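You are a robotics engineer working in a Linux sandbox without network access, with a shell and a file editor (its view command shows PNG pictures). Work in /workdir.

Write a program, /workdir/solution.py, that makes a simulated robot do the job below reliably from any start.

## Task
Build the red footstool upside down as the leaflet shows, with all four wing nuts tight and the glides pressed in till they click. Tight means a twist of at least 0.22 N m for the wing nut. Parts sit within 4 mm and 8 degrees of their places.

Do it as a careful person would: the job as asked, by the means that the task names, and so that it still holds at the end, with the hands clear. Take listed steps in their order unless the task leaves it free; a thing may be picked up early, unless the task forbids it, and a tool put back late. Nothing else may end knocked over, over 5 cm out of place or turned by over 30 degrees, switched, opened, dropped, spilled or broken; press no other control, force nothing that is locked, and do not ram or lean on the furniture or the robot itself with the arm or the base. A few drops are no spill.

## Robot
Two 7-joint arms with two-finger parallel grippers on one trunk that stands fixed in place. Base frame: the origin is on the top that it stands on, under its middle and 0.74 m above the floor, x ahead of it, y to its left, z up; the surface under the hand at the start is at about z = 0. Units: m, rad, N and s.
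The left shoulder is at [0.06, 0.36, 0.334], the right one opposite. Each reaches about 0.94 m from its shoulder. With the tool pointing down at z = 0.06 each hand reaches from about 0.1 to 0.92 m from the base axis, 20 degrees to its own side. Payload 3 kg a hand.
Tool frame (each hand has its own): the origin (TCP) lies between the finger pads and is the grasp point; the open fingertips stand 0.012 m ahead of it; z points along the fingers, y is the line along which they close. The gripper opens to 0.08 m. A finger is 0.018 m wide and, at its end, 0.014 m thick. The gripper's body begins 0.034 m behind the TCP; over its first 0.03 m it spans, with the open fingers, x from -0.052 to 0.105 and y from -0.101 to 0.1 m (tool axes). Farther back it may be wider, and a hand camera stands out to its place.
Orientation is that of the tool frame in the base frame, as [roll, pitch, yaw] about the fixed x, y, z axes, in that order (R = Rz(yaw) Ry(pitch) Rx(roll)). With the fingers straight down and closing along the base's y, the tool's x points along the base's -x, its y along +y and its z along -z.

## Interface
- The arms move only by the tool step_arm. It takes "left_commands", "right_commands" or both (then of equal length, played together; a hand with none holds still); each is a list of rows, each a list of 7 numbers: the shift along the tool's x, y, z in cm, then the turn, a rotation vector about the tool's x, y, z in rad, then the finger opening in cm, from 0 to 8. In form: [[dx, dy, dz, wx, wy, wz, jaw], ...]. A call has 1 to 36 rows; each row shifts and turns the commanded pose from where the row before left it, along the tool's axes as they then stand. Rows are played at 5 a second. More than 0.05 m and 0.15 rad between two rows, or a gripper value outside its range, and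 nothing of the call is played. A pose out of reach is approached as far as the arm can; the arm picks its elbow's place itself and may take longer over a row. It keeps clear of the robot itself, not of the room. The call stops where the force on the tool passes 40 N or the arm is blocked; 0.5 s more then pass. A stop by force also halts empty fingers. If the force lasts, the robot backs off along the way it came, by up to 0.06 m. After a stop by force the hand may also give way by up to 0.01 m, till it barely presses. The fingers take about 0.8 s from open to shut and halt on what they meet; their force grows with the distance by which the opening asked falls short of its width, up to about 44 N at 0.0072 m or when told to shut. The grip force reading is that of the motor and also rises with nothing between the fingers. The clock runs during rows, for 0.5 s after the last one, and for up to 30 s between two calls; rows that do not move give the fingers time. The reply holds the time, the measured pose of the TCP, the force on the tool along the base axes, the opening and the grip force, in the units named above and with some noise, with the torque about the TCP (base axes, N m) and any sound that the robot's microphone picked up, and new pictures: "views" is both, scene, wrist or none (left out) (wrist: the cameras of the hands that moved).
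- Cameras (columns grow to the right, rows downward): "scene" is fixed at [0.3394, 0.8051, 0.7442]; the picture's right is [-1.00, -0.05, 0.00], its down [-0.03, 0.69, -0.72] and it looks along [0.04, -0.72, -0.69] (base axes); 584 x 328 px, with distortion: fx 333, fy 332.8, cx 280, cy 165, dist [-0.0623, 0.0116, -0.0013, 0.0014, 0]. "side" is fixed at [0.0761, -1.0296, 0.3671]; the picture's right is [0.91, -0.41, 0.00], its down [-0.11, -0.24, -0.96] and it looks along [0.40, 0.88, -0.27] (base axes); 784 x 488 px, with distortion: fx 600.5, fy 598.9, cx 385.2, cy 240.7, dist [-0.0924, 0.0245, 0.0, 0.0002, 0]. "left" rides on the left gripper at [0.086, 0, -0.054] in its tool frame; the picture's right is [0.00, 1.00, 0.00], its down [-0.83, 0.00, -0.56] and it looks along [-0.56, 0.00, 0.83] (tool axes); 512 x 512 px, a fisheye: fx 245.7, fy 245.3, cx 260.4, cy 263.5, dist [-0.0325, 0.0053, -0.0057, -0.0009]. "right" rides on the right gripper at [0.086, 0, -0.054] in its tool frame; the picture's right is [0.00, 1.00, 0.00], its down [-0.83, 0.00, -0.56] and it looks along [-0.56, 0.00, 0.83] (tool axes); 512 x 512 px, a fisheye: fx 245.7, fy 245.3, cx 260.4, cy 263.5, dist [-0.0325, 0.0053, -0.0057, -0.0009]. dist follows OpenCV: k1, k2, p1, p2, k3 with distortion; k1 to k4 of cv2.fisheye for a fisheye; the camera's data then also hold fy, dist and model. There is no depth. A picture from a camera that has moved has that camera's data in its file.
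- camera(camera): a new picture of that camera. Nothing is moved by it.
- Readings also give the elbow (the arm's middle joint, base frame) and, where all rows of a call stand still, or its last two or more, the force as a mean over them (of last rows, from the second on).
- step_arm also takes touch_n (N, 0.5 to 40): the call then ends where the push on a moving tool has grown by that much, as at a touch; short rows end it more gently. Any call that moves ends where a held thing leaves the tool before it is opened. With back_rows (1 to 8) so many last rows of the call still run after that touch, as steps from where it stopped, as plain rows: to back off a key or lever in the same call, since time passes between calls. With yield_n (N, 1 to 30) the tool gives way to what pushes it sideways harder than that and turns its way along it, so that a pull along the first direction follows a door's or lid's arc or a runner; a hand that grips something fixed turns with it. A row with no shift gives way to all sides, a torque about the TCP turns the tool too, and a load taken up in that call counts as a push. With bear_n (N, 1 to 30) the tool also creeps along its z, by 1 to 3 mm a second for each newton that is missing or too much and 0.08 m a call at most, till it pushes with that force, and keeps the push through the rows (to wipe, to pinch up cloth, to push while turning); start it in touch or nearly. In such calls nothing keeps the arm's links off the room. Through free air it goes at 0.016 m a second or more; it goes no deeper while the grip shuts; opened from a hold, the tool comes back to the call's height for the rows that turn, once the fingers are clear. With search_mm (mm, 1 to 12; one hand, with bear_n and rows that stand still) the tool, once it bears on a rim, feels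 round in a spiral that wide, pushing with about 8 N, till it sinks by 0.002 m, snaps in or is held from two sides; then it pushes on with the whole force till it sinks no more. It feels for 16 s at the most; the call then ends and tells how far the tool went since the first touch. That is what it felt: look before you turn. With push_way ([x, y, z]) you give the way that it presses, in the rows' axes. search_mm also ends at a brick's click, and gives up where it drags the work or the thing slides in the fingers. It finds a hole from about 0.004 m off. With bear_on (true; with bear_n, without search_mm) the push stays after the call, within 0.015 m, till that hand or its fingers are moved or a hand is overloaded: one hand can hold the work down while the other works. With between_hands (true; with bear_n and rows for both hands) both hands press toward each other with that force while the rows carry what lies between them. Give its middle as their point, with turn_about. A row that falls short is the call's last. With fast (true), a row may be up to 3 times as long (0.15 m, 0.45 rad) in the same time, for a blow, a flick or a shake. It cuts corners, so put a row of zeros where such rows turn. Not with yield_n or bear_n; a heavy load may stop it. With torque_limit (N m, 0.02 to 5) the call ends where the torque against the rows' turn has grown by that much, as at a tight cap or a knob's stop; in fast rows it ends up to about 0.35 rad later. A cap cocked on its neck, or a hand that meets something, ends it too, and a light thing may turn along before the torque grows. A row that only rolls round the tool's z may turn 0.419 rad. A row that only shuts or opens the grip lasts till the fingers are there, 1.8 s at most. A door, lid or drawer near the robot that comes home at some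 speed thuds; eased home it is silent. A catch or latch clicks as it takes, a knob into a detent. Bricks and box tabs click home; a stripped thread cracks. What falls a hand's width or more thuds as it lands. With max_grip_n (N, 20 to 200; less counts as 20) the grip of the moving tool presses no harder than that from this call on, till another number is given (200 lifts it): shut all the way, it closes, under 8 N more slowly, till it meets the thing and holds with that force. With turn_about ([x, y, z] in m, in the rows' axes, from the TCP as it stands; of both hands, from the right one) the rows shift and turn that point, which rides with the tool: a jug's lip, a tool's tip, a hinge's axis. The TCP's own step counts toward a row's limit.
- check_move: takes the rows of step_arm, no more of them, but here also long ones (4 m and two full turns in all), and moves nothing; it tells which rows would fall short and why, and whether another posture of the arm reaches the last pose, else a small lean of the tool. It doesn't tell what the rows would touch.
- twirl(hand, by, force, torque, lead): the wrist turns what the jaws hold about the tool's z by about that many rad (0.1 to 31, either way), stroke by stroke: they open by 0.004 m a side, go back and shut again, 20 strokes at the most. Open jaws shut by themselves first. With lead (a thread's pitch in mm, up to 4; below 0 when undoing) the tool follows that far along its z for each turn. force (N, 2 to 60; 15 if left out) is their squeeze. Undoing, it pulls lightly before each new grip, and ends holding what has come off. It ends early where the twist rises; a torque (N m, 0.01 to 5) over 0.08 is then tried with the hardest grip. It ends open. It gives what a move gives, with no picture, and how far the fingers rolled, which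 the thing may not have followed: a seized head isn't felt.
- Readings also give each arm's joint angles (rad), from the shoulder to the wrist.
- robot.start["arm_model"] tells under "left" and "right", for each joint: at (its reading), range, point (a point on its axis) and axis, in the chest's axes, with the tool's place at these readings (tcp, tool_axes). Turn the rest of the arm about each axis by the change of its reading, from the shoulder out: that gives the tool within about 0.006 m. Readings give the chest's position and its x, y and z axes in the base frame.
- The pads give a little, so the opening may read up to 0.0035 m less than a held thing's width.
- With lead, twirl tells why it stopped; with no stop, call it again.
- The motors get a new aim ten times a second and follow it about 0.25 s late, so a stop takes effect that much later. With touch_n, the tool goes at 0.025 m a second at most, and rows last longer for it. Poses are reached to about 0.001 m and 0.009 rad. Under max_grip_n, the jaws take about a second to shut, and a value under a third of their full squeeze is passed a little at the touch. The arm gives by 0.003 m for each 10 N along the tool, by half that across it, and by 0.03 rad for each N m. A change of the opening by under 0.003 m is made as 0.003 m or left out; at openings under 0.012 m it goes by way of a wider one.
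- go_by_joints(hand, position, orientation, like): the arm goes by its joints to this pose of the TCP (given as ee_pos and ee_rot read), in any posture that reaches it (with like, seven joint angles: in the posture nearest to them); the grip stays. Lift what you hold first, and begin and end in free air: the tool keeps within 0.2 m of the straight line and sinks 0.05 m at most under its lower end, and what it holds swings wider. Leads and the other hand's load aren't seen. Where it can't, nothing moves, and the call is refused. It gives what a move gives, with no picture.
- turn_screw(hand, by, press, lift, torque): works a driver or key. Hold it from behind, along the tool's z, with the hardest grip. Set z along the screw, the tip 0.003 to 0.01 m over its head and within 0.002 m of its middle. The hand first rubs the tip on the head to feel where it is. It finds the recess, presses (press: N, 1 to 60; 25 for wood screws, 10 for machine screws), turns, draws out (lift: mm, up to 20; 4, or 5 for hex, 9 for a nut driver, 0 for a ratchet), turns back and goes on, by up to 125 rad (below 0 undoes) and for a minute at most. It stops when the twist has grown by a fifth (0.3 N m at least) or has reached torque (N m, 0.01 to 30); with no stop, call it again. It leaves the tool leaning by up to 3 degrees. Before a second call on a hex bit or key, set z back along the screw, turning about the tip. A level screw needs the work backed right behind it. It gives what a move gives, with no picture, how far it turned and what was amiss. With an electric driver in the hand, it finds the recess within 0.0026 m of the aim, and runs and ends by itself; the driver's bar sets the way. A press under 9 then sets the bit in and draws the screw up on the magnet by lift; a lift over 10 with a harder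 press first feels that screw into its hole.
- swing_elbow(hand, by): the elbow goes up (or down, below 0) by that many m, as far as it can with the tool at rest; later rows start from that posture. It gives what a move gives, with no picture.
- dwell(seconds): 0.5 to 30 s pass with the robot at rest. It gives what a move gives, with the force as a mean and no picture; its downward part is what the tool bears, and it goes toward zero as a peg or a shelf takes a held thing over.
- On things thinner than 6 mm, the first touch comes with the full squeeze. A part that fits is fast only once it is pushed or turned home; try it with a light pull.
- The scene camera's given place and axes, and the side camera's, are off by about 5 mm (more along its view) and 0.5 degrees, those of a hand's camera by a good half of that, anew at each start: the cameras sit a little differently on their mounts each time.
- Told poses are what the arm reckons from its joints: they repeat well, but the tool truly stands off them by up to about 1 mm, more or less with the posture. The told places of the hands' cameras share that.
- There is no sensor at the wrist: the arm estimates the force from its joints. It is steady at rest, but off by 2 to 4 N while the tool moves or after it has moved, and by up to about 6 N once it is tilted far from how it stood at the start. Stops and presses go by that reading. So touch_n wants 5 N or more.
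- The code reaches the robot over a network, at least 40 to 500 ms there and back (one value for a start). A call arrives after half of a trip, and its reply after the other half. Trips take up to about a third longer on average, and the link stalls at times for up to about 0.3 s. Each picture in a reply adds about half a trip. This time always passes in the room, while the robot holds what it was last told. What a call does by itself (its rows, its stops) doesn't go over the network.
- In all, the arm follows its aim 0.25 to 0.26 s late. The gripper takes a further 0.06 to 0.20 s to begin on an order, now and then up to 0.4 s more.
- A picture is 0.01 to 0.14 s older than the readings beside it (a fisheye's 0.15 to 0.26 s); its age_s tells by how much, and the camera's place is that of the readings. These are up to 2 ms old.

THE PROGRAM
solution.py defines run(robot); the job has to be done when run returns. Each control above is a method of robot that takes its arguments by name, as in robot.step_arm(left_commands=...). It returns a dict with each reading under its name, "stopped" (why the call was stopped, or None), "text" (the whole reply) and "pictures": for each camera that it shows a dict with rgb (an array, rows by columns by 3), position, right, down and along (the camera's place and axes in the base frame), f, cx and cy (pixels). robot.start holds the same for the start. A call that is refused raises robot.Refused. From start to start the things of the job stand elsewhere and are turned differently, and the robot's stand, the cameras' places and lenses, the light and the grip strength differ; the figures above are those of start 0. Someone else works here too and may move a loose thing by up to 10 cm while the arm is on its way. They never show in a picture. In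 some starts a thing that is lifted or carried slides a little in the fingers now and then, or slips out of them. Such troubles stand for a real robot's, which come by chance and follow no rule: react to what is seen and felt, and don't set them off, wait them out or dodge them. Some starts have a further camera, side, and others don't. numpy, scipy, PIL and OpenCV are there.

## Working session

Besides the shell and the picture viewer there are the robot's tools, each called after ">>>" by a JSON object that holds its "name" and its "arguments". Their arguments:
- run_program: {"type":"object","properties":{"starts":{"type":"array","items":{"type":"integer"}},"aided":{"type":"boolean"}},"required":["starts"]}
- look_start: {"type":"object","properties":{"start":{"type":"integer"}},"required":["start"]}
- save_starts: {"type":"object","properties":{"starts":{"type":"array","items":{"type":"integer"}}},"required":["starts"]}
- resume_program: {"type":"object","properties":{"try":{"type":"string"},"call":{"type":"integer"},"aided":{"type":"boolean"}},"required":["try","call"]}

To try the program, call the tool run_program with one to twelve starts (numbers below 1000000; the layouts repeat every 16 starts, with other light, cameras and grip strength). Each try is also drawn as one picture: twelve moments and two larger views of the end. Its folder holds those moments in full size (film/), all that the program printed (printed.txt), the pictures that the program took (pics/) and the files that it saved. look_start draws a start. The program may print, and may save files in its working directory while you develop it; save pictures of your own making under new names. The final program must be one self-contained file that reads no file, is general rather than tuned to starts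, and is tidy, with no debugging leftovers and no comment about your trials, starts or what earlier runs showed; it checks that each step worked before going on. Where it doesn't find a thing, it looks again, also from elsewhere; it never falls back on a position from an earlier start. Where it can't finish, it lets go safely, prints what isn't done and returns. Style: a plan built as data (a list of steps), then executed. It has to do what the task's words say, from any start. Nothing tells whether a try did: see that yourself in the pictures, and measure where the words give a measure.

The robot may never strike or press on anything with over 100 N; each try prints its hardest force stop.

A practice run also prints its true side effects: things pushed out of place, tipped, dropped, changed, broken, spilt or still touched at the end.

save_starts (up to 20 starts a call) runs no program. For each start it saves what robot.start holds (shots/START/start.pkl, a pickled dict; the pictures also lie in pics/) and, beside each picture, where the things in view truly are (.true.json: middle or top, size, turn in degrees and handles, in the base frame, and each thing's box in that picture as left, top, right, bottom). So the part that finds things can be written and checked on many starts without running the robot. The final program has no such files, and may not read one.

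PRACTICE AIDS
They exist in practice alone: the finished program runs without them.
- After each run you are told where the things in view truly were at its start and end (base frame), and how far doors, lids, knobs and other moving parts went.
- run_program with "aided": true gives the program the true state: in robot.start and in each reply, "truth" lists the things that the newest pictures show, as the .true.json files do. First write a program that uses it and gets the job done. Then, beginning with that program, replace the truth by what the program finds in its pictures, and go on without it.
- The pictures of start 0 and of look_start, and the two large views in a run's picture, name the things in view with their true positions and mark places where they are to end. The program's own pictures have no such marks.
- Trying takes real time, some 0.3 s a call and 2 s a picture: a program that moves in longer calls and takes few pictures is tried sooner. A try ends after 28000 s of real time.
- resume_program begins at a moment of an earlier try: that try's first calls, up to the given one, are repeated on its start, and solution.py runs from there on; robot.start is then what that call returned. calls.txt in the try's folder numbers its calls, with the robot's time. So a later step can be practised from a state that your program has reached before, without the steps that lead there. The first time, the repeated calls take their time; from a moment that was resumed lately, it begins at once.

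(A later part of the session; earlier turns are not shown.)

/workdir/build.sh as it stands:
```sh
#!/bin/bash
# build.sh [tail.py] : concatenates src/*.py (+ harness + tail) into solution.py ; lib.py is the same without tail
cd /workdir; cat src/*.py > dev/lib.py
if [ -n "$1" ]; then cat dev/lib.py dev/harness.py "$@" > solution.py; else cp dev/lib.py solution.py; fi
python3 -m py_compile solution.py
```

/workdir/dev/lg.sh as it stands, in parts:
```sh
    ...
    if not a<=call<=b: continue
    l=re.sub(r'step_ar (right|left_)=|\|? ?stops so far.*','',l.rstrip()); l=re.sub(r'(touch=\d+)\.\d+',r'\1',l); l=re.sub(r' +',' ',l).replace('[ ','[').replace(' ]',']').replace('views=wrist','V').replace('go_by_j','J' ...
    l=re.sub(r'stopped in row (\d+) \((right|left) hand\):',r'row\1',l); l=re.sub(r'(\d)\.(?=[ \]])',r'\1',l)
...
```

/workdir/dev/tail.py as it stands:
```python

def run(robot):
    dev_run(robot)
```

```bash
cd /workdir; sed -n 563,668p runs/044_start144/log.txt | sed -E 's/ M \[[^]]*\]//; s/step_ar (right|left_)=//; s/ +/ /g; s/(touch=[0-9]+)\.[0-9]+/\1/; s/ g[0-9.]+//; s/stopped in row ([0-9]+) \(.*hand\):/row\1/' | grep -v "top True" | cut -c1-150 | head -64; echo ....; sed -n 692,730p runs/044_start144/log.txt | sed -E 's/ M \[[^]]*\]//; s/step_ar (right|left_)=//; s/ +/ /g; s/(touch=[0-9]+)\.[0-9]+/\1/; s/ g[0-9.]+//; s/stopped in row ([0-9]+) \(.*hand\):/row\1/' | tail -22 | cut -c1-150
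```

```text
-- choose wing nut: r1.5 x0 z13 p-0 w14 from [245. 331. 0.] to [369. 2. 122.] (0.8s)
#345 t712.0 r 1 p [371.9 -56.9 259.1] F [ 0.4 0.1 -1.5] w29.0 
#346 t713.8 r go_by_j p [370. 84.3 270.8] F [ 1.7 0.6 -1. ] w29.0 
#347 t716.0 r go_by_j p [244.2 331.5 77.5] F [ 0.8 -1.1 -1.4] w29.0 
#348 t716.9 r 2 views=wrist p [244.7 331.3 77.8] F [ 0.9 -1. -1.3] w29.0 
 refit wing nut score 0.87 at [243.71 330.91 0. ] yaw 131.8 tilt 0.0 moved [0.42 0.72 0. ] [-0. 0. -0.69]
#349 t719.2 r 8 touch=10 p [243. 331.1 42.5] F [1.2 0. 0.8] w29.0 
#350 t720.2 r 2 views=wrist p [243.3 331. 42.8] F [1.2 0.2 0.9] w29.0 
 refit wing nut score 0.89 at [243.75 330.77 0.01] yaw 131.5 tilt 0.0 moved [-0.13 0.06 0. ] [-0. 0. -0.24]
#351 t722.1 r 6 touch=10 p [243.6 331.1 12.5] F [ 0. -0.9 -0.8] w29.0 
#352 t723.0 r 1 p [243.6 331.1 12.5] F [ 0. -0.9 -0.7] w13.8 
#353 t724.6 r 5 p [243.5 330.8 76.5] F [ 0.1 -1.5 -2.2] w13.8 
#354 t725.6 r 2 views=wrist p [243.1 331. 77.4] F [-0.2 -1.2 -3. ] w13.8 
 held wing nut score 0.74 at [244.05 328.8 62.93] yaw 131.3 tilt 0.1 moved [2.26 0.74 1.47] [0.12 0.09 0.1 ]
 SLID [2.26 0.74 1.47] [0.12 0.09 0.1 ] score 0.84
#355 t728.0 r go_by_j p [327.9 205.9 190.4] F [ 0. -0.1 -1.5] w13.8 
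#356 t729.9 r go_by_j p [369.5 1.2 260.1] F [ 1.2 -0.1 -2.4] w13.8 
#357 t730.9 r 2 views=wrist p [369.6 1.5 260. ] F [ 1.1 -0.1 -2.4] w13.8 
 held wing nut score 0.78 at [367.02 1.8 245.24] yaw 7.3 tilt 0.4 moved [ 0.19 -0.14 0.3 ] [-0.02 0.15 -0.13]
#358 t732.3 r 1 p [372.1 0.7 261.6] F [ 0.9 -1. -2.5] w13.8 
#359 t737.4 r 23 touch=10 p [372.4 1.4 149. ] F [ 0.4 -0.8 -0.1] w13.8 
#360 t738.4 r 2 views=wrist p [372.4 1.5 149.1] F [ 0.2 -0.8 -0.1] w13.8 
 held wing nut score 0.68 at [370.09 1.64 134.47] yaw 7.2 tilt 0.1 moved [-0.13 -0.19 -0.16] [0.02 0.12 0.12]
#361 t740.2 r 1 touch=10 p [372.5 1.4 144.6] F [ 1.3 -0.7 -0.7] w13.8 
#362 t741.8 r 8 touch=8 p [372.8 1.5 142.1] F [ 1. -0.3 0.3] w13.8 row5 TOUCH 
#363 t743.9 r 8 touch=7 p [372.5 1.2 148.9] F [-0.6 -1.2 -2. ] w13.8 
#364 t744.7 r 1 p [372.8 1.3 145. ] F [-0.3 -2.7 -0.6] w13.8 
#365 t745.7 r 2 views=wrist p [372.7 1.2 145.3] F [-0.2 -2.6 -0.6] w13.8 
 held wing nut score 0.59 at [370.17 1.51 130.5 ] yaw 7.1 tilt 0.1 moved [0.16 0.2 0.17] [0.04 0.16 0.14]
#366 t747.5 r 1 touch=10 p [372.7 1.3 145.2] F [-0.7 -0.9 -0.6] w13.8 
#367 t748.7 r 8 touch=8 p [372.5 1.3 141.9] F [ 0.4 0. -1.1] w13.8 row3 TOUCH 
#368 t750.9 r 8 touch=7 p [372.8 1. 149.2] F [-0.6 1. -1.8] w13.8 
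#369 t751.7 r 1 p [372.6 1. 146.2] F [-0.5 -0.5 -1.7] w13.8 
#370 t752.7 r 2 views=wrist p [372.6 1. 146.4] F [-0.6 -0.4 -1.8] w13.8 
 held wing nut score 0.60 at [370.1 1.42 131.62] yaw 7.7 tilt 0.2 moved [-0.06 0.13 -0.01] [ 0.01 0.06 -0.05]
#371 t754.4 r 1 touch=10 p [374. 1.3 144.4] F [-0.8 -0.5 -1.2] w13.8 
#372 t756.0 r 8 touch=8 p [374.3 1.4 142. ] F [ 1. 0.9 -1. ] w13.8 row5 TOUCH 
#373 t758.2 r 8 touch=7 p [374.2 1.3 149.1] F [ 1.3 -1.8 -1.4] w13.8 
#374 t759.0 r 1 p [374.1 1.1 145.5] F [ 0.6 -2.6 -0.8] w13.8 
#375 t760.0 r 2 views=wrist p [374.1 1.1 145.8] F [ 0.5 -2.6 -0.8] w13.8 
 held wing nut score 0.65 at [371.47 1.55 130.93] yaw 7.9 tilt 0.3 moved [0.11 0.06 0.08] [ 0. 0.08 -0.22]
#376 t761.8 r 1 touch=10 p [371.2 1.6 144.6] F [ 0.3 0.2 -2.5] w13.8 
#377 t763.5 r 8 touch=8 p [371.2 1.3 140.8] F [-0.7 -0.9 -1.7] w13.8 row5 TOUCH 
#378 t765.6 r 8 touch=7 p [371.4 1.6 148. ] F [-0.1 -1.4 -2. ] w13.8 
#379 t766.4 r 1 p [371.4 1.9 145.9] F [ 0. -0.4 -1.7] w13.8 
#380 t767.4 r 2 views=wrist p [371.4 1.9 146.1] F [-0.1 -0.4 -1.7] w13.8 
 held wing nut score 0.67 at [369.16 2.09 131.42] yaw 7.5 tilt 0.2 moved [-0.23 -0.3 -0.21] [-0.01 0.08 -0.11]
#381 t769.0 r 1 touch=10 p [373.3 2.9 144.6] F [-0.8 -1.1 -0.8] w13.8 
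#382 t770.4 r 8 touch=8 p [373.5 2.9 141.9] F [-1.6 -0.9 0.8] w13.8 row4 TOUCH 
#383 t772.6 r 8 touch=7 p [373.3 2.9 148.8] F [-0.8 0. -3.1] w13.8 
#384 t773.4 r 1 p [373.7 3. 145.8] F [-0.9 -0.6 -1.5] w13.8 
#385 t774.3 r 2 views=wrist p [373.6 2.9 145.9] F [-0.8 -0.6 -1.5] w13.8 
 held wing nut score 0.63 at [371.05 3.19 131.01] yaw 7.3 tilt 0.1 moved [0.27 0.14 0.21] [0.04 0.13 0.13]
#386 t776.1 r 1 touch=10 p [371.7 0.1 144.8] F [ 0.3 0.4 -1.3] w13.8 
#387 t777.7 r 8 touch=8 p [372.1 0.3 142. ] F [0.9 0.1 0.1] w13.8 row5 TOUCH 
#388 t779.9 r 8 touch=7 p [372.1 0.4 148.8] F [ 0. -0.4 -1.3] w13.8 
#389 t780.7 r 1 p [372.2 0.5 145.9] F [-1. -1. -1.1] w13.8 
#390 t781.6 r 2 views=wrist p [372.2 0.5 146. ] F [-1.1 -1. -1.1] w13.8 
 held wing nut score 0.67 at [369.63 0.65 131.16] yaw 7.4 tilt 0.1 moved [ 0.01 -0.14 -0.05] [ 0.01 0.13 -0.06]
#391 t783.4 r 1 touch=10 p [372. 2.4 144.8] F [ 0. -0.9 -0.5] w13.8 
#392 t785.0 r 8 touch=8 p [371.9 2.7 142.2] F [ 1.2 -1.3 -1.8] w13.8 row5 TOUCH 
#393 t787.1 r 8 touch=7 p [371.8 2.4 149.2] F [ 1.5 -0.6 -3.1] w13.8 
#394 t787.9 r 1 p [371.9 2.6 145. ] F [-0.3 0. -1.1] w13.8 
#395 t788.9 r 2 views=wrist p [371.8 2.6 145.2] F [-0.3 0. -1.2] w13.8 
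....
 top True at [371.06 -56.6 -0.02] moved [ 0.05 -0.27 0.04] 0.0
#448 t875.6 r 1 p [370.7 2.5 259.9] F [ 0.4 -0.4 -1.2] w13.8 
#449 t880.8 r 23 touch=10 p [370.4 1.9 146.9] F [-0.4 -0.8 -0.1] w13.8 
#450 t881.7 r 2 views=wrist p [370.3 1.8 146.4] F [-0.2 -0.4 -0.5] w13.8 
 held wing nut score 0.74 at [369.93 1.25 134. ] yaw 175.8 tilt 0.3 moved [ 0.44 -0.19 0.02] [-0.09 -0.26 -0.44]
 top True at [371.24 -56.61 -0.05] moved [ 0.19 0.02 -0.03] 0.0
#451 t883.5 r 1 touch=10 p [369.7 1.9 142.5] F [-0.9 -1.4 -0.1] w13.8 
#452 t885.4 r 8 touch=8 p [370. 1.8 137.6] F [-1.4 -0.8 1.1] w13.8 row6 TOUCH 
#453 t887.5 r 8 touch=7 p [369.8 1.7 144.4] F [ 0.7 1. -1.8] w13.8 
#454 t888.3 r 1 p [369.9 1.7 143. ] F [ 0.2 0.6 -2.5] w13.8 
#455 t889.3 r 2 views=wrist p [369.9 1.7 143.1] F [ 0.2 0.5 -2.5] w13.8 
 held wing nut score 0.74 at [369.53 0.91 130.71] yaw 175.8 tilt 0.4 moved [ 0.04 0.25 -0.01] [ 0.04 -0.14 0.05]
 top True at [370.95 -57.33 0.75] moved [-0.23 -0.62 0.8 ] 0.0
#456 t891.1 r 1 touch=10 p [369.9 1.6 143.1] F [ 0.2 0.6 -2.5] w13.8 
#457 t893.1 r 8 touch=8 p [369.6 1.4 134.6] F [-0.5 1.7 -1. ] w13.8 row7 TOUCH 
#458 t894.5 r 8 touch=7 p [369.6 1.4 135.1] F [-1.1 -0.5 -2.4] w13.8 row4 TOUCH 
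#459 t896.0 r 1 p [369.5 1.4 135.1] F [-1.4 -1.1 -1.8] w22.7 
#460 t898.2 r 8 p [369.7 0.8 259.2] F [ 2. -1.5 -0.1] w22.7 
#461 t899.2 r 2 views=wrist p [369.8 0.9 259.1] F [ 2. -1.5 -0.2] w22.7 
 top True at [371.11 -56.88 0.02] moved [ 0.07 0.33 -0.74] -0.1
 refit wing nut score 0.78 at [369.23 0.66 122.03] yaw 175.5 tilt 0.0 moved [0.32 0.47 0.01] [-0.01 0. 0. ]
== saved s8_1 at call 461, cpu 113 t899 mem 451
```

```bash
cd /workdir; ./build.sh dev/tail.py; grep -n "LIMIT\b\|MAX_TROUBLES" dev/*.py | grep -v "^dev/lib" | head -5
```

```text
dev/harness.py:11:LIMIT, MAX_TROUBLES, TROUBLES = 4000, 12, [0]
dev/harness.py:20:            if s.last.get('time', 0) > LIMIT or TROUBLES[0] > MAX_TROUBLES: raise Abort('dev cap')
```

```bash
cd /workdir; sed -i 's/LIMIT, MAX_TROUBLES, TROUBLES = 4000, 12/LIMIT, MAX_TROUBLES, TROUBLES = 4600, 16/' dev/harness.py; ./build.sh dev/tail.py; grep -c "4600" solution.py
```

```text
1
```

>>> {"name": "run_program", "arguments": {"starts": [172,158,147,154,152,150]}}

```text
start 172: the program ran to its end; ended at 3774 s after 2109 calls; force stops 0; side effects: none; picture: runs/046_start172/film.png
truly, at the start (base frame, m): padded footstool top middle [0.309, 0.074, 0.069], turned -85.0 degrees; turned leg middle [0.489, 0.183, 0.089], turned -38.0 degrees; turned leg middle [0.139, 0.116, 0.089], turned -174.0 degrees; turned leg middle [0.438, 0.163, 0.02], turned -4.0 degrees; turned leg middle [0.571, 0.365, 0.089], turned 8.0 degrees; long rail middle [0.359, -0.298, 0.024], turned -91.0 degrees; long rail middle [0.456, -0.307, 0.024], turned 56.0 degrees; notched rail middle [0.405, -0.124, 0.024], turned 169.0 degrees; notched rail middle [0.308, -0.238, 0.024], turned -90.0 degrees; long cleat middle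 [0.255, -0.223, 0.006], turned -90.0 degrees; short cleat middle [0.01, -0.22, 0.006], turned -42.0 degrees; wing nut middle [0.477, 0.483, 0.01], turned 60.0 degrees; wing nut middle [0.341, 0.527, 0.01], turned -155.0 degrees; wing nut middle [0.397, 0.494, 0.01], turned -107.0 degrees; wing nut middle [0.18, 0.387, 0.01], turned -114.0 degrees; floor glide middle [0.251, 0.584, 0.011], turned -63.0 degrees
truly, at the end (base frame, m): padded footstool top middle [0.309, 0.074, 0.069], turned -85.0 degrees; turned leg middle [0.225, 0.177, 0.144], turned -86.0 degrees; turned leg middle [0.392, -0.03, 0.144], turned 94.0 degrees; turned leg middle [0.376, 0.189, 0.144], turned -174.0 degrees; turned leg middle [0.243, -0.042, 0.144], turned 5.0 degrees; long rail middle [0.385, 0.08, 0.092], turned 94.0 degrees; long rail middle [0.234, 0.068, 0.092], turned 95.0 degrees; notched rail middle [0.301, 0.182, 0.092], turned 4.0 degrees; notched rail middle [0.318, -0.036, 0.092], turned 5.0 degrees; long cleat middle [0.31, 0.075, 0.11], turned -86.0 degrees; short cleat middle [0.42, -0.359, 0.012], turned 90.0 degrees; wing nut middle [0.477, 0.483, 0.01], turned 60.0 degrees; wing nut middle [0.341, 0.527, 0.01], turned -155.0 degrees; wing nut middle [0.397, 0.494, 0.01], turned -107.0 degrees; wing nut middle [0.197, 0.514, 0.01], turned -152.0 degrees; floor glide middle [0.251, 0.584, 0.011], turned -63.0 degrees
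move parts that would get shut in: the right arm finds no free path
move parts that would get shut in: the right arm finds no free path
move parts that would get shut in: the short cleat is not where it was
move parts that would get shut in: the glide is not where it was
lay the short cleat over its studs: the short cleat does not get to its place
lay the short cleat over its studs: the short cleat does not get to its place
lay the short cleat over its studs: the short cleat does not get to its place
lay the short cleat over its studs: the short cleat does not get to its place
lay the short cleat over its studs: the short cleat does not get to its place
lay the short cleat over its studs: the short cleat does not get to its place
lay the short cleat over its studs: the short cleat does not get to its place
lay the short cleat over its studs: the short cleat does not get to its place
lay the short cleat over its studs: the short cleat does not get to its place
FAILED lay the short cleat over its studs

start 158: the program ran to its end; ended at 2086 s after 999 calls; force stops 0; side effects: none; picture: runs/046_start158/film.png
truly, at the start (base frame, m): padded footstool top middle [0.372, 0.005, 0.069], turned -89.0 degrees; turned leg middle [0.609, 0.327, 0.089], turned -161.0 degrees; turned leg middle [0.469, 0.434, 0.089], turned -169.0 degrees; turned leg middle [0.191, 0.445, 0.089], turned -25.0 degrees; turned leg middle [0.534, 0.182, 0.089], turned 85.0 degrees; long rail middle [0.448, -0.252, 0.024], turned -86.0 degrees; long rail middle [0.594, -0.324, 0.024], turned 127.0 degrees; notched rail middle [0.381, -0.293, 0.024], turned 107.0 degrees; notched rail middle [0.464, -0.419, 0.024], turned -63.0 degrees; long cleat middle [0.293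, -0.279, 0.006], turned -101.0 degrees; short cleat middle [0.147, -0.157, 0.006], turned 84.0 degrees; wing nut middle [0.186, 0.263, 0.01], turned 135.0 degrees; wing nut middle [0.217, 0.011, 0.01], turned 76.0 degrees; wing nut middle [0.087, 0.128, 0.01], turned -35.0 degrees; wing nut middle [0.271, 0.453, 0.01], turned 169.0 degrees; floor glide middle [0.292, 0.52, 0.011], turned 50.0 degrees
truly, at the end (base frame, m): padded footstool top middle [0.366, 0.0, 0.069], turned -90.0 degrees; turned leg middle [0.292, -0.11, 0.144], turned 0.0 degrees; turned leg middle [0.441, 0.111, 0.144], turned -180.0 degrees; turned leg middle [0.442, -0.109, 0.144], turned 90.0 degrees; turned leg middle [0.29, 0.109, 0.144], turned -90.0 degrees; long rail middle [0.442, 0.002, 0.092], turned 90.0 degrees; long rail middle [0.291, -0.001, 0.092], turned 90.0 degrees; notched rail middle [0.367, -0.11, 0.092], turned -179.0 degrees; notched rail middle [0.365, 0.11, 0.092], turned -179.0 degrees; long cleat middle [0.367, 0.0, 0.11], turned -89.0 degrees; short cleat middle [0.367, 0.0, 0.122], turned 1.0 degrees; wing nut middle [0.366, 0.058, 0.126], turned -11.0 degrees; wing nut middle [0.326, 0.0, 0.138], turned -85.0 degrees; wing nut middle [0.406, 0.0, 0.138], turned 70.0 degrees; wing nut middle [0.366, -0.058, 0.126], turned 159.0 degrees; floor glide middle [0.441, 0.111, 0.233], turned -70.0 degrees
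move parts that would get shut in: the right hand met something
set the glides into the legs: the glide is not where it was
DONE 533

start 147: the program ran to its end; ended at 2383 s after 1130 calls; force stops 0; side effects: none; picture: runs/046_start147/film.png
truly, at the start (base frame, m): padded footstool top middle [0.341, -0.062, 0.069], turned -90.0 degrees; turned leg middle [0.196, 0.444, 0.089], turned 127.0 degrees; turned leg middle [0.175, -0.012, 0.089], turned 87.0 degrees; turned leg middle [0.497, 0.015, 0.02], turned 91.0 degrees; turned leg middle [0.543, 0.233, 0.089], turned 6.0 degrees; long rail middle [0.338, -0.493, 0.024], turned 13.0 degrees; long rail middle [0.49, -0.376, 0.024], turned -111.0 degrees; notched rail middle [0.365, -0.59, 0.024], turned -163.0 degrees; notched rail middle [0.598, -0.337, 0.024], turned 69.0 degrees; long cleat middle [0.255, -0.431, 0.006], turned 1.0 degrees; short cleat middle [0.05, -0.215, 0.006], turned -14.0 degrees; wing nut middle [0.343, 0.375, 0.01], turned -156.0 degrees; wing nut middle [0.213, 0.228, 0.01], turned 130.0 degrees; floor glide middle [0.46, 0.325, 0.011], turned 18.0 degrees; floor glide middle [0.244, 0.355, 0.011], turned 161.0 degrees; floor glide middle [0.174, -0.079, 0.011], turned 28.0 degrees
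truly, at the end (base frame, m): padded footstool top middle [0.337, -0.077, 0.069], turned -92.0 degrees; turned leg middle [0.258, -0.184, 0.144], turned -2.0 degrees; turned leg middle [0.415, 0.031, 0.144], turned 179.0 degrees; turned leg middle [0.408, -0.189, 0.144], turned 88.0 degrees; turned leg middle [0.266, 0.035, 0.144], turned -91.0 degrees; long rail middle [0.412, -0.079, 0.092], turned -92.0 degrees; long rail middle [0.263, -0.075, 0.092], turned 88.0 degrees; notched rail middle [0.333, -0.186, 0.092], turned 178.0 degrees; notched rail middle [0.34, 0.033, 0.092], turned 178.0 degrees; long cleat middle [0.337, -0.077, 0.11], turned 88.0 degrees; short cleat middle [0.337, -0.077, 0.122], turned 178.0 degrees; wing nut middle [0.335, -0.135, 0.126], turned 107.0 degrees; wing nut middle [0.339, -0.019, 0.126], turned 41.0 degrees; wing nut middle [0.377, -0.078, 0.138], turned -180.0 degrees; wing nut middle [0.297, -0.075, 0.138], turned 99.0 degrees; floor glide middle [0.415, 0.031, 0.233], turned 132.0 degrees
start the wing nuts on the studs: the wing nut is not where it was
set the glides into the legs: the right arm finds no free path
DONE 743

start 154: the program ran to its end; ended at 2220 s after 1087 calls; force stops 0; side effects: none; picture: runs/046_start154/film.png
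truly, at the start (base frame, m): padded footstool top middle [0.347, -0.175, 0.069], turned -94.0 degrees; turned leg middle [0.537, -0.066, 0.089], turned 84.0 degrees; turned leg middle [0.516, -0.183, 0.089], turned -24.0 degrees; turned leg middle [0.672, 0.13, 0.089], turned 162.0 degrees; turned leg middle [0.16, -0.024, 0.089], turned -2.0 degrees; long rail middle [0.428, -0.5, 0.024], turned -93.0 degrees; long rail middle [0.528, -0.513, 0.024], turned -102.0 degrees; notched rail middle [0.365, -0.434, 0.024], turned -91.0 degrees; notched rail middle [0.245, -0.41, 0.024], turned -101.0 degrees; long cleat middle [0.29, -0.601, 0.006], turned 106.0 degrees; short cleat middle [0.19, -0.291, 0.006], turned 95.0 degrees; wing nut middle [0.104, -0.222, 0.01], turned -83.0 degrees; wing nut middle [0.443, 0.286, 0.01], turned 83.0 degrees; wing nut middle [0.228, 0.036, 0.01], turned -175.0 degrees; wing nut middle [0.162, 0.049, 0.01], turned 67.0 degrees; floor glide middle [0.055, 0.067, 0.011], turned -90.0 degrees
truly, at the end (base frame, m): padded footstool top middle [0.348, -0.171, 0.069], turned -96.0 degrees; turned leg middle [0.283, -0.055, 0.144], turned -96.0 degrees; turned leg middle [0.433, -0.069, 0.144], turned 174.0 degrees; turned leg middle [0.262, -0.274, 0.144], turned -7.0 degrees; turned leg middle [0.412, -0.288, 0.144], turned 86.0 degrees; long rail middle [0.273, -0.164, 0.092], turned 85.0 degrees; long rail middle [0.422, -0.178, 0.092], turned 85.0 degrees; notched rail middle [0.359, -0.062, 0.092], turned -6.0 degrees; notched rail middle [0.338, -0.281, 0.092], turned -5.0 degrees; long cleat middle [0.349, -0.17, 0.11], turned -95.0 degrees; short cleat middle [0.348, -0.172, 0.122], turned 175.0 degrees; wing nut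 middle [0.342, -0.228, 0.126], turned -151.0 degrees; wing nut middle [0.353, -0.113, 0.126], turned -64.0 degrees; wing nut middle [0.388, -0.175, 0.138], turned -111.0 degrees; wing nut middle [0.308, -0.167, 0.138], turned 146.0 degrees; floor glide middle [0.262, -0.274, 0.233], turned -9.0 degrees
set the glides into the legs: the glide does not go in
DONE 664

start 152: the program ran to its end; ended at 1939 s after 1011 calls; force stops 0; side effects: none; picture: runs/046_start152/film.png
truly, at the start (base frame, m): padded footstool top middle [0.339, 0.038, 0.069], turned -92.0 degrees; turned leg middle [0.389, 0.318, 0.096], turned 91.0 degrees; turned leg middle [0.396, 0.501, 0.089], turned 103.0 degrees; turned leg middle [0.547, 0.437, 0.089], turned 151.0 degrees; turned leg middle [0.545, 0.363, 0.089], turned 102.0 degrees; long rail middle [0.409, -0.26, 0.024], turned -79.0 degrees; long rail middle [0.549, 0.002, 0.024], turned -93.0 degrees; notched rail middle [0.481, -0.274, 0.024], turned 87.0 degrees; notched rail middle [0.419, -0.483, 0.024], turned -134.0 degrees; long cleat middle [0.293, -0.27, 0.006], turned 98.0 degrees; short cleat middle [0.142, -0.161, 0.006], turned -8.0 degrees; wing nut middle [0.225, 0.404, 0.01], turned -92.0 degrees; wing nut middle [0.22, 0.229, 0.01], turned -37.0 degrees; wing nut middle [0.326, 0.53, 0.01], turned -144.0 degrees; wing nut middle [0.191, 0.349, 0.01], turned 54.0 degrees; floor glide middle [0.105, 0.235, 0.011], turned -102.0 degrees
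truly, at the end (base frame, m): padded footstool top middle [0.326, 0.018, 0.069], turned -100.0 degrees; turned leg middle [0.271, 0.14, 0.144], turned -101.0 degrees; turned leg middle [0.42, 0.115, 0.144], turned 170.0 degrees; turned leg middle [0.382, -0.102, 0.144], turned 79.0 degrees; turned leg middle [0.234, -0.077, 0.144], turned -10.0 degrees; long rail middle [0.401, 0.006, 0.092], turned -100.0 degrees; long rail middle [0.253, 0.032, 0.092], turned 80.0 degrees; notched rail middle [0.345, 0.127, 0.092], turned -10.0 degrees; notched rail middle [0.308, -0.089, 0.092], turned 170.0 degrees; long cleat middle [0.327, 0.019, 0.11], turned -100.0 degrees; short cleat middle [0.326, 0.019, 0.122], turned -10.0 degrees; wing nut middle [0.336, 0.076, 0.126], turned -25.0 degrees; wing nut middle [0.287, 0.025, 0.138], turned 80.0 degrees; wing nut middle [0.366, 0.012, 0.138], turned 61.0 degrees; wing nut middle [0.316, -0.039, 0.126], turned 47.0 degrees; floor glide middle [0.42, 0.115, 0.233], turned -146.0 degrees
start the wing nuts on the studs: the right hand fell short
DONE 550

start 150: the program ran to its end; ended at 1687 s after 855 calls; force stops 0; side effects: none; picture: runs/046_start150/film.png
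truly, at the start (base frame, m): padded footstool top middle [0.377, 0.046, 0.069], turned -159.0 degrees; turned leg middle [0.571, 0.281, 0.089], turned 108.0 degrees; turned leg middle [0.356, 0.52, 0.02], turned -175.0 degrees; turned leg middle [0.657, 0.368, 0.089], turned 19.0 degrees; turned leg middle [0.449, 0.502, 0.089], turned -158.0 degrees; long rail middle [0.43, -0.281, 0.024], turned -85.0 degrees; long rail middle [0.515, -0.245, 0.024], turned 105.0 degrees; notched rail middle [0.304, -0.235, 0.024], turned 165.0 degrees; notched rail middle [0.355, -0.367, 0.024], turned -77.0 degrees; long cleat middle [0.14, -0.199, 0.006], turned -104.0 degrees; short cleat middle [0.221, -0.393, 0.006], turned -99.0 degrees; wing nut middle [0.214, 0.428, 0.01], turned -163.0 degrees; wing nut middle [0.138, 0.019, 0.01], turned 25.0 degrees; wing nut middle [0.542, 0.368, 0.01], turned -45.0 degrees; wing nut middle [0.158, 0.295, 0.01], turned 91.0 degrees; floor glide middle [0.211, 0.371, 0.011], turned 114.0 degrees
truly, at the end (base frame, m): padded footstool top middle [0.374, 0.046, 0.069], turned -159.0 degrees; turned leg middle [0.298, -0.063, 0.144], turned 21.0 degrees; turned leg middle [0.504, 0.014, 0.144], turned 111.0 degrees; turned leg middle [0.245, 0.078, 0.144], turned -70.0 degrees; turned leg middle [0.45, 0.156, 0.144], turned -159.0 degrees; long rail middle [0.402, -0.025, 0.092], turned 21.0 degrees; long rail middle [0.347, 0.116, 0.092], turned 21.0 degrees; notched rail middle [0.477, 0.085, 0.092], turned 111.0 degrees; notched rail middle [0.272, 0.008, 0.092], turned 111.0 degrees; long cleat middle [0.375, 0.046, 0.11], turned 20.0 degrees; short cleat middle [0.375, 0.047, 0.122], turned 111.0 degrees; wing nut middle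 [0.32, 0.026, 0.126], turned 138.0 degrees; wing nut middle [0.36, 0.084, 0.138], turned 40.0 degrees; wing nut middle [0.428, 0.067, 0.126], turned -68.0 degrees; wing nut middle [0.388, 0.009, 0.138], turned 5.0 degrees; floor glide middle [0.45, 0.156, 0.233], turned 12.0 degrees
DONE 541
```

```bash
cd /workdir; grep -nE "^(!!|-- (loosen|rake|aside|review|choose)|== saved)" runs/046_start172/log.txt | grep -v "None\|cannot be" | sed -E 's/ < .*//; s/ +/ /g' | cut -c1-135 | head -96
```

```text
84:== saved s0_1 at call 34, cpu 18 t77 mem 379
85:-- loosen leg [438.75 162.22 20.25]
88:-- aside leg: r0.4 x0 z152 p-0 w24 from [490. 182. -0.] SPOT tilt0 to [ 600. -400. 0.] (0.1s)
114:-- loosen leg [438.75 162.22 20.25]
119:-- rake short cleat: r13.0 x-32 z16 p50 w24 d4 from [ 10. -221. 0.] SPOT tilt90 to [418. 246. 83.] (1.2s) [49.81 -4.3 0. ] result [
121:!! TROUBLE the right arm finds no free path
122:-- review [ 600.2 -400.3 231.7]
132:-- loosen leg [438.75 162.22 20.25]
137:-- rake short cleat: r13.5 x-65 z16 p-30 w24 d4 from [ 10. -221. 0.] SPOT tilt90 to [418. 246. 83.] (1.6s) [49.81 -4.3 0. ] result 
138:!! TROUBLE the right arm finds no free path
139:-- review [ 572.2 -384.5 240. ]
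149:-- loosen leg [438.75 162.22 20.25]
154:-- rake short cleat: r13.7 x-65 z16 p40 w24 d4 from [ 10. -221. 0.] SPOT tilt90 to [418. 246. 83.] (1.2s) [49.81 -4.3 0. ] result [
179:-- aside short cleat: r9.5 x-69 z16 p65 w24 held SPOT tilt65 to [ 595. -280. 78.] (0.1s)
190:!! TROUBLE the short cleat is not where it was
191:-- review [ 580.4 -281.7 213.1]
202:-- loosen leg [438.75 162.22 20.25]
209:-- rake long cleat: l16.9 x95 z14 p-10 w24 from [ 255. -224. 0.] SPOT tilt0 to [560. 540. 0.] (1.3s)
237:-- loosen leg [438.75 162.22 20.25]
241:-- rake long cleat: l11.7 x-26 z16 p40 w24 d4 from [560. 539. 0.] SPOT tilt90 to [406. 247. 118.] (1.6s) [49.81 -4.3 0. ] result [4
267:-- aside long cleat: l1.0 x-25 z16 p40 w24 held SPOT tilt0 to [560. 540. 0.] (0.1s)
279:-- review [453.98 157.59 20.25]
291:-- loosen wing nut [180.49 386.53 10.89]
295:-- rake long cleat: l11.4 x0 z14 p-10 w24 d4 from [561. 540. 0.] SPOT tilt90 to [169. 352. 118.] (3.4s) [ 20.96 143.48 0. ] result 
322:-- aside long cleat: l0.4 x1 z14 p-10 w24 d3 held SPOT tilt0 to [560. 540. 0.] (0.2s)
333:-- review [200.73 525.06 10.89]
347:-- loosen glide [178.84 268.4 10.91]
351:-- rake long cleat: l14.2 x-12 z15 p-20 w24 d4 from [560. 540. 0.] SPOT tilt90 to [160. 289. 118.] (2.3s) [ 20.29 -22.1 0. ] result
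376:-- aside long cleat: l0.7 x-11 z14 p-20 w24 d3 held SPOT tilt0 to [560. 540. 0.] (0.1s)
389:-- review [195.75 249.99 10.91]
406:-- loosen glide [194.23 249.61 10.9 ]
407:-- aside glide: r2.1 x0 z24 p-0 w24 from [194. 250. 0.] SPOT tilt0 to [ 600. -220. 0.] (0.4s)
415:!! TROUBLE the glide is not where it was
417:-- review [194.3 248.8 53.8]
430:-- loosen glide [194.51 253.27 10.9 ]
434:-- rake long cleat: l24.8 x-20 z15 p-20 w24 d4 from [560. 541. 0.] SPOT tilt90 to [182. 227. 118.] (0.5s) [ 24. 102.22 0. ] result 
463:-- aside long cleat: l1.0 x-20 z14 p-20 w24 d3 held SPOT tilt0 to [560. 540. 0.] (0.2s)
476:-- review [217.37 350.62 10.9 ]
494:-- loosen glide [191.32 308.89 11.8 ]
498:-- rake long cleat: l23.3 x0 z14 p-10 w24 d4 from [561. 540. 0.] SPOT tilt90 to [163. 321. 118.] (2.5s) [ 27.55 -11.89 0. ] result 
526:-- aside long cleat: l0.4 x-1 z14 p-10 w24 d3 held SPOT tilt0 to [560. 540. 0.] (0.2s)
539:-- review [214.27 298.99 11.8 ]
557:-- loosen glide [223.88 301.97 11.8 ]
561:!! TROUBLE the glide is out of reach
562:== saved s1_1 at call 326, cpu 175 t712 mem 897
563:-- choose leg: r0.5 x0 z152 p-0 w24 from [138. 115. 0.] to [392. -30. 56.] (2.3s)
596:== saved s2_1 at call 347, cpu 180 t764 mem 897
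597:-- choose leg: r0.4 x0 z152 p-0 w24 from [ 600. -401. 0.] to [225. 177. 55.] (2.1s)
631:== saved s2_2 at call 369, cpu 184 t803 mem 897
632:-- choose leg: l0.7 x0 z152 p-0 w24 from [571. 364. -0.] to [244. -42. 55.] (1.7s)
668:== saved s2_3 at call 393, cpu 187 t843 mem 897
670:-- loosen leg [462.82 158.13 20.43]
671:-- aside leg: l2.5 x-0 z44 p-95 w44 from [495. 241. 27.] SPOT tilt95 to [483. 396. 27.] (0.4s)
699:-- choose leg: l4.6 x0 z171 p70 w24 from [483. 395. 26.] to [376. 190. 55.] (1.4s)
722:-- choose leg: l1.2 x1 z172 p59 w25 held to [376. 189. 55.] (0.1s)
740:== saved s2_4 at call 437, cpu 194 t921 mem 897
769:== saved s3_1 at call 457, cpu 196 t954 mem 897
770:-- choose long rail: l1.7 x-22 z41 p-0 w16 from [ 358. -299. 0.] to [385. 80. 68.] (1.0s)
810:== saved s4_1 at call 483, cpu 199 t1011 mem 897
811:-- choose long rail: r1.5 x22 z41 p-0 w16 from [ 455. -307. 0.] to [235. 68. 68.] (0.6s)
854:== saved s4_2 at call 512, cpu 201 t1072 mem 897
855:-- choose notched rail: r3.8 x-45 z47 p20 w16 d32 from [ 308. -239. 0.] to [318. -36. 68.] (3.2s)
894:== saved s5_1 at call 540, cpu 206 t1135 mem 897
895:-- choose notched rail: r3.4 x-38 z51 p10 w16 d32 from [ 405. -125. 0.] to [299. 183. 68.] (2.0s)
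942:== saved s5_2 at call 575, cpu 211 t1204 mem 897
943:-- loosen glide [223.88 301.97 11.8 ]
947:!! TROUBLE the glide is out of reach
948:== saved s6_1 at call 575, cpu 216 t1204 mem 897
949:-- choose long cleat: l1.4 x-20 z13 p-0 w24 from [560. 540. 0.] to [310. 74. 104.] (0.5s)
992:== saved s7_1 at call 604, cpu 219 t1271 mem 897
994:-- loosen short cleat [ 550.67 -325.51 12.02]
995:-- aside short cleat: r1.4 x-0 z6 p-0 w12 from [ 550. -320. 12.] SPOT tilt90 to [ 583. -405. 12.] (0.2s)
1021:-- loosen short cleat [ 580.5 -399.75 12.01]
1022:-- aside short cleat: r1.0 x-0 z6 p-0 w12 from [ 583. -405. 12.] SPOT tilt90 to [ 514. -240. 12.] (0.3s)
1045:-- loosen short cleat [ 521. -240.1 12.01]
1046:-- aside short cleat: r1.3 x-0 z6 p-0 w12 from [ 527. -240. 12.] SPOT tilt90 to [ 414. -360. 12.] (0.3s)
1069:-- loosen short cleat [ 420.35 -360.25 12.01]
1070:-- aside short cleat: r1.2 x-0 z6 p-0 w12 from [ 426. -360. 12.] SPOT tilt90 to [ 586. -380. 12.] (0.3s)
1094:-- loosen short cleat [ 579.08 -379.69 12.01]
1095:-- aside short cleat: r1.0 x-0 z6 p-0 w12 from [ 573. -380. 12.] SPOT tilt90 to [ 514. -240. 12.] (0.3s)
1118:-- loosen short cleat [ 519.88 -240.44 12.01]
1119:-- aside short cleat: r1.2 x-0 z6 p-0 w12 from [ 526. -240. 12.] SPOT tilt90 to [ 414. -360. 12.] (0.3s)
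1142:-- loosen short cleat [ 420.28 -361.02 12.01]
1143:-- aside short cleat: r1.3 x-0 z6 p-0 w12 from [ 414. -361. 12.] SPOT tilt90 to [ 586. -380. 12.] (0.3s)
1166:-- loosen short cleat [ 579.75 -381.33 12. ]
1167:-- aside short cleat: r1.0 x-0 z6 p-0 w12 from [ 574. -381. 12.] SPOT tilt90 to [ 514. -240. 12.] (0.3s)
1190:-- loosen short cleat [ 519.99 -240.2 12. ]
1191:-- aside short cleat: r1.2 x-0 z6 p-0 w12 from [ 526. -240. 12.] SPOT tilt90 to [ 414. -360. 12.] (0.3s)
1214:-- loosen short cleat [ 420.44 -359.57 12.01]
1215:-- aside short cleat: r1.3 x-0 z6 p-0 w12 from [ 415. -360. 12.] SPOT tilt90 to [ 586. -380. 12.] (0.3s)
1238:!! TROUBLE the short cleat does not get to its place
1239:-- review [ 580.8 -378.5 83.1]
1249:-- loosen short cleat [ 579.89 -381.35 12.02]
1250:-- aside short cleat: r1.0 x-0 z6 p-0 w12 from [ 574. -381. 12.] SPOT tilt90 to [ 514. -240. 12.] (0.3s)
1273:-- loosen short cleat [ 520.55 -239.8 12.01]
1274:-- aside short cleat: r1.3 x-0 z6 p-0 w12 from [ 526. -240. 12.] SPOT tilt90 to [ 414. -360. 12.] (0.3s)
```

```bash
cd /workdir; for r in 158 147 154 152; do echo "=== $r"; grep -nE "^!!" runs/046_start$r/log.txt | grep -v "cannot be" | cut -c1-160; done; n=$(grep -n "right hand met something" runs/046_start158/log.txt | head -1 | cut -d: -f1); sed -n "$((n-14)),$((n+2))p" runs/046_start158/log.txt | sed -E 's/ M \[[^]]*\]//; s/step_ar (right|left_)=//; s/ +/ /g; s/(touch=[0-9]+)\.[0-9]+/\1/; s/ g[0-9.]+//; s/stopped in row ([0-9]+) \(.*hand\):/row\1/' | cut -c1-160
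```

```text
=== 158
121:!! TROUBLE the right hand met something < put_aside carry set_down feel reach
1298:!! TROUBLE the glide is not where it was < action set_in carry take see
=== 147
761:!! TROUBLE the wing nut is not where it was < action set_in carry take see
1591:!! TROUBLE the right arm finds no free path < set_in carry insert travel follow_path
=== 154
1543:!! TROUBLE the glide does not go in < carry_out action set_in carry insert
=== 152
828:!! TROUBLE the right hand fell short < set_in carry take feel reach
#57 t172.8 r 7 touch=10 p [534.3 38.1 54.3] F [1. 1.2 0.4] w40.1 
#58 t173.9 r 2 views=wrist p [534. 38.1 54.3] F [1.2 0.8 0.5] w40.1 
 refit glide score 0.82 at [534.06 38.46 0.02] yaw 12.8 tilt 0.0 moved [0.2 0.09 0.01] [-0. -0. -0.]
#59 t176.0 r 6 touch=10 p [534.3 38.7 24.4] F [0.4 1.1 0.7] w40.1 
#60 t177.1 r 1 p [534.3 38.6 24.2] F [0.4 1.2 0.6] w22.4 
#61 t178.8 r 5 p [534.3 38.2 89.3] F [ 1.9 -0.5 0.1] w22.4 
#62 t179.9 r 2 views=wrist p [534.3 38.3 89.3] F [ 1.7 -0.6 -0.1] w22.4 
 held glide score 0.27 at [534.32 38.38 65.4 ] yaw 12.9 tilt 0.2 moved [ 0. 0.04 -0.1 ] [ 0. -0.19 0. ]
#63 t181.9 r go_by_j p [534.2 38.1 168.9] F [ 0.7 0.4 -1.8] w22.4 
#64 t183.1 r go_by_j p [484.4 138. 229.2] F [ 0.5 -0.3 -0.6] w22.4 
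#65 t184.7 r go_by_j p [320.3 299.7 88.6] F [ 1.3 -0.7 0.3] w22.4 
#66 t185.8 r 2 views=wrist p [319.8 299.6 89.6] F [ 0.4 -0.2 0.5] w22.4 
 held glide score 0.60 at [319.4 299.7 65.97] yaw -0.0 tilt 0.5 moved [ 0.52 0.06 -0.27] [ 0.03 -0.22 0. ]
#67 t189.0 r 12 touch=10 p [320.7 300.1 41.9] F [-0.5 -0.9 0.8] w22.4 row12 TOUCH 
!! TROUBLE the right hand met something < put_aside carry set_down feel reach
#68 t190.3 r 3 p [320.4 300.1 88.3] F [ 0.6 0.5 -1.2] w22.4 
#69 t191.4 r 2 views=wrist p [320.4 300.1 88.7] F [ 0.1 0.5 -1.2] w22.4 
```

```bash
cd /workdir; F='s/ M \[[^]]*\]//; s/step_ar (right|left_)=//; s/ +/ /g; s/(touch=[0-9]+)\.[0-9]+/\1/; s/ g[0-9.]+//; s/stopped in row ([0-9]+) \(.*hand\):/row\1/'; sed -n 398,430p runs/046_start172/log.txt | sed -E "$F" | cut -c1-160; n=$(grep -n "aside glide: r2.4" runs/043_start140/log.txt | cut -d: -f1); echo; sed -n "$n,$((n+14))p" runs/043_start140/log.txt | sed -E "$F" | cut -c1-160
```

```text
#228 t509.3 r go_by_j p [126.6 129.9 320.6] F [ 0.4 0.7 -0.4] w32.5 
#229 t510.2 r 2 views=wrist p [126.8 130.2 320.4] F [ 0.3 0.6 -0.3] w32.5 
 top True at [309.14 73.83 0.29] moved [-0.74 0.04 -0.31] -0.0
 refit leg score 0.75 at [138.41 115.48 0.03] yaw -173.5 tilt 0.0 moved [ 1.05 -0.42 0.02] [0.01 0. 0.37]
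 refit glide score 0.62 at [194.23 249.61 0. ] yaw -43.8 tilt 0.0 moved [-0.83 -1.32 -0.01] [ 0. -0. 0.]
 refit glide score 0.66 at [ 64.72 153.5 0. ] yaw -86.9 tilt 0.0 moved [-0.22 -0.72 -0. ] [-0. 0. 0.]
 refit holder bar score 0.84 at [250.4 369.55 0.02] yaw -90.2 tilt 0.0 moved [-1.37 -0.08 0. ] [ 0. -0. -0.02]
 hints []
-- loosen glide [194.23 249.61 10.9 ]
-- aside glide: r2.1 x0 z24 p-0 w24 from [194. 250. 0.] SPOT tilt0 to [ 600. -220. 0.] (0.4s)
#230 t514.2 r 1 p [126.8 130.2 320.4] F [ 0.3 0.8 -0.4] w39.4 
#231 t516.2 r go_by_j p [193.7 249.8 88.7] F [ 1.1 -0.5 1. ] w39.4 
#232 t517.2 r 2 views=wrist p [193.8 249.7 89. ] F [ 1. -0.4 1.1] w39.4 
 refit glide score 0.54 at [194.28 248.85 0. ] yaw 106.3 tilt 0.0 moved [-0.74 0.16 -0. ] [0. 0. 0.]
#233 t519.8 r 8 touch=10 p [194.4 249. 54.3] F [ 0.3 -1.3 0.4] w39.4 
#234 t520.7 r 2 views=wrist p [194.3 248.8 53.8] F [ 0.6 -1.8 0.5] w39.4 
 refit glide score 0.25 at [194.35 238.26 11.8 ] yaw -89.9 tilt 90.0 moved [ 0.28 -0.14 0.9 ] [ 12.74 89.34 -12.74]
!! TROUBLE the glide is not where it was < loosen put_aside carry take see
#235 t522.0 r 3 p [195. 248.8 88.8] F [-0.3 -3. 0.7] w39.4 
-- review [194.3 248.8 53.8]
#236 t524.3 r go_by_j p [124.8 127.9 320. ] F [-1. -1.6 0.7] w39.4 
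#237 t525.3 r 2 views=wrist p [124.9 128.3 320. ] F [-0.9 -1.5 0.6] w39.4 
#238 t526.9 r go_by_j p [194.1 217.4 239.4] F [-0.6 -1.6 0.6] w39.4 
#239 t527.9 r 2 views=wrist p [194. 217.2 239.7] F [-0.7 -1.7 0.8] w39.4 
#240 t530.4 r go_by_j p [314.1 179.5 320.1] F [-0.5 -1.7 -0.1] w39.4 
#241 t531.3 r 2 views=wrist p [314.2 179.4 320.5] F [-0.7 -1.8 0.2] w39.4 
 top True at [309.32 73.78 0.26] moved [ 0.06 -0.07 -0.02] -0.1
 refit leg score 0.75 at [138.68 115.33 0.04] yaw -173.7 tilt 0.0 moved [-0.25 0.17 0.01] [ 0.01 0. -0.18]
 refit glide score 0.67 at [ 65.03 153.34 -0. ] yaw -86.9 tilt 0.0 moved [ 0.17 0.29 -0.01] [-0. 0. -0.]
 refit holder bar score 0.86 at [250.58 369.49 0. ] yaw -90.2 tilt 0.0 moved [ 0.06 0.18 -0.01] [ 0. -0. -0.]
 found glide score 0.58 at [194.51 253.27 21.8 ] yaw -82.2 tilt 180.0 moved [0. 0. 0.] [0. 0. 0.]
 hints []
-- loosen glide [194.51 253.27 10.9 ]

-- aside glide: r2.4 x0 z24 p-0 w24 from [183. 239. 0.] SPOT tilt0 to [ 460. -260. 0.] (0.8s)
#220 t605.8 r 1 p [249.5 124.5 320.3] F [ 0.8 -0.8 -0.4] w39.8 
#221 t609.0 r go_by_j p [183.6 239.2 89. ] F [ 0.7 -1.1 -2.4] w39.8 
#222 t610.0 r 2 views=wrist p [183.5 239.2 89.1] F [ 0.8 -1. -2.3] w39.8 
 refit glide score 0.66 at [187.3 227.43 11.8 ] yaw 100.0 tilt 90.0 moved [-1.55 -0.02 0.89] [ 6.47 89.83 -6.48]
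-- loosen glide [183.98 237.81 11.8 ]
-- aside glide: None (0.7s)
!! TROUBLE the glide cannot be set aside < make_room <lambda> _loosen loosen put_aside
-- rake long rail: r24.0 x-15 z30 p-20 w16 d4 from [ 560. -241. 0.] SPOT tilt90 to [200. 243. 94.] (3.0s) [-47.62 -15.24 0. ] result [144.44 213.71 11.8 ]
-- rake long cleat: None (2.7s)
-- rake short cleat: l18.5 x-65 z15 p-20 w24 d4 from [561. 541. 0.] SPOT tilt90 to [154. 236. 83.] (2.8s) [104.88 5.03 0. ] result [287.19 232.21 11.8 ]
#223 t627.0 l 1 p [ 61.5 356.6 1064.3] F [-4.9 -4.2 -0.3] w40.1 
#224 t629.5 r go_by_j p [262.8 277.3 329.1] F [ 0.3 1.2 -2.4] w39.8 
#225 t631.2 r go_by_j p [283.6 100.6 833.9] F [ 0.5 -0.4 -6.3] w39.8 
#226 t633.0 r go_by_j p [ 61.2 -358.3 1063.5] F [-1.3 -0.3 -5. ] w39.8 
```

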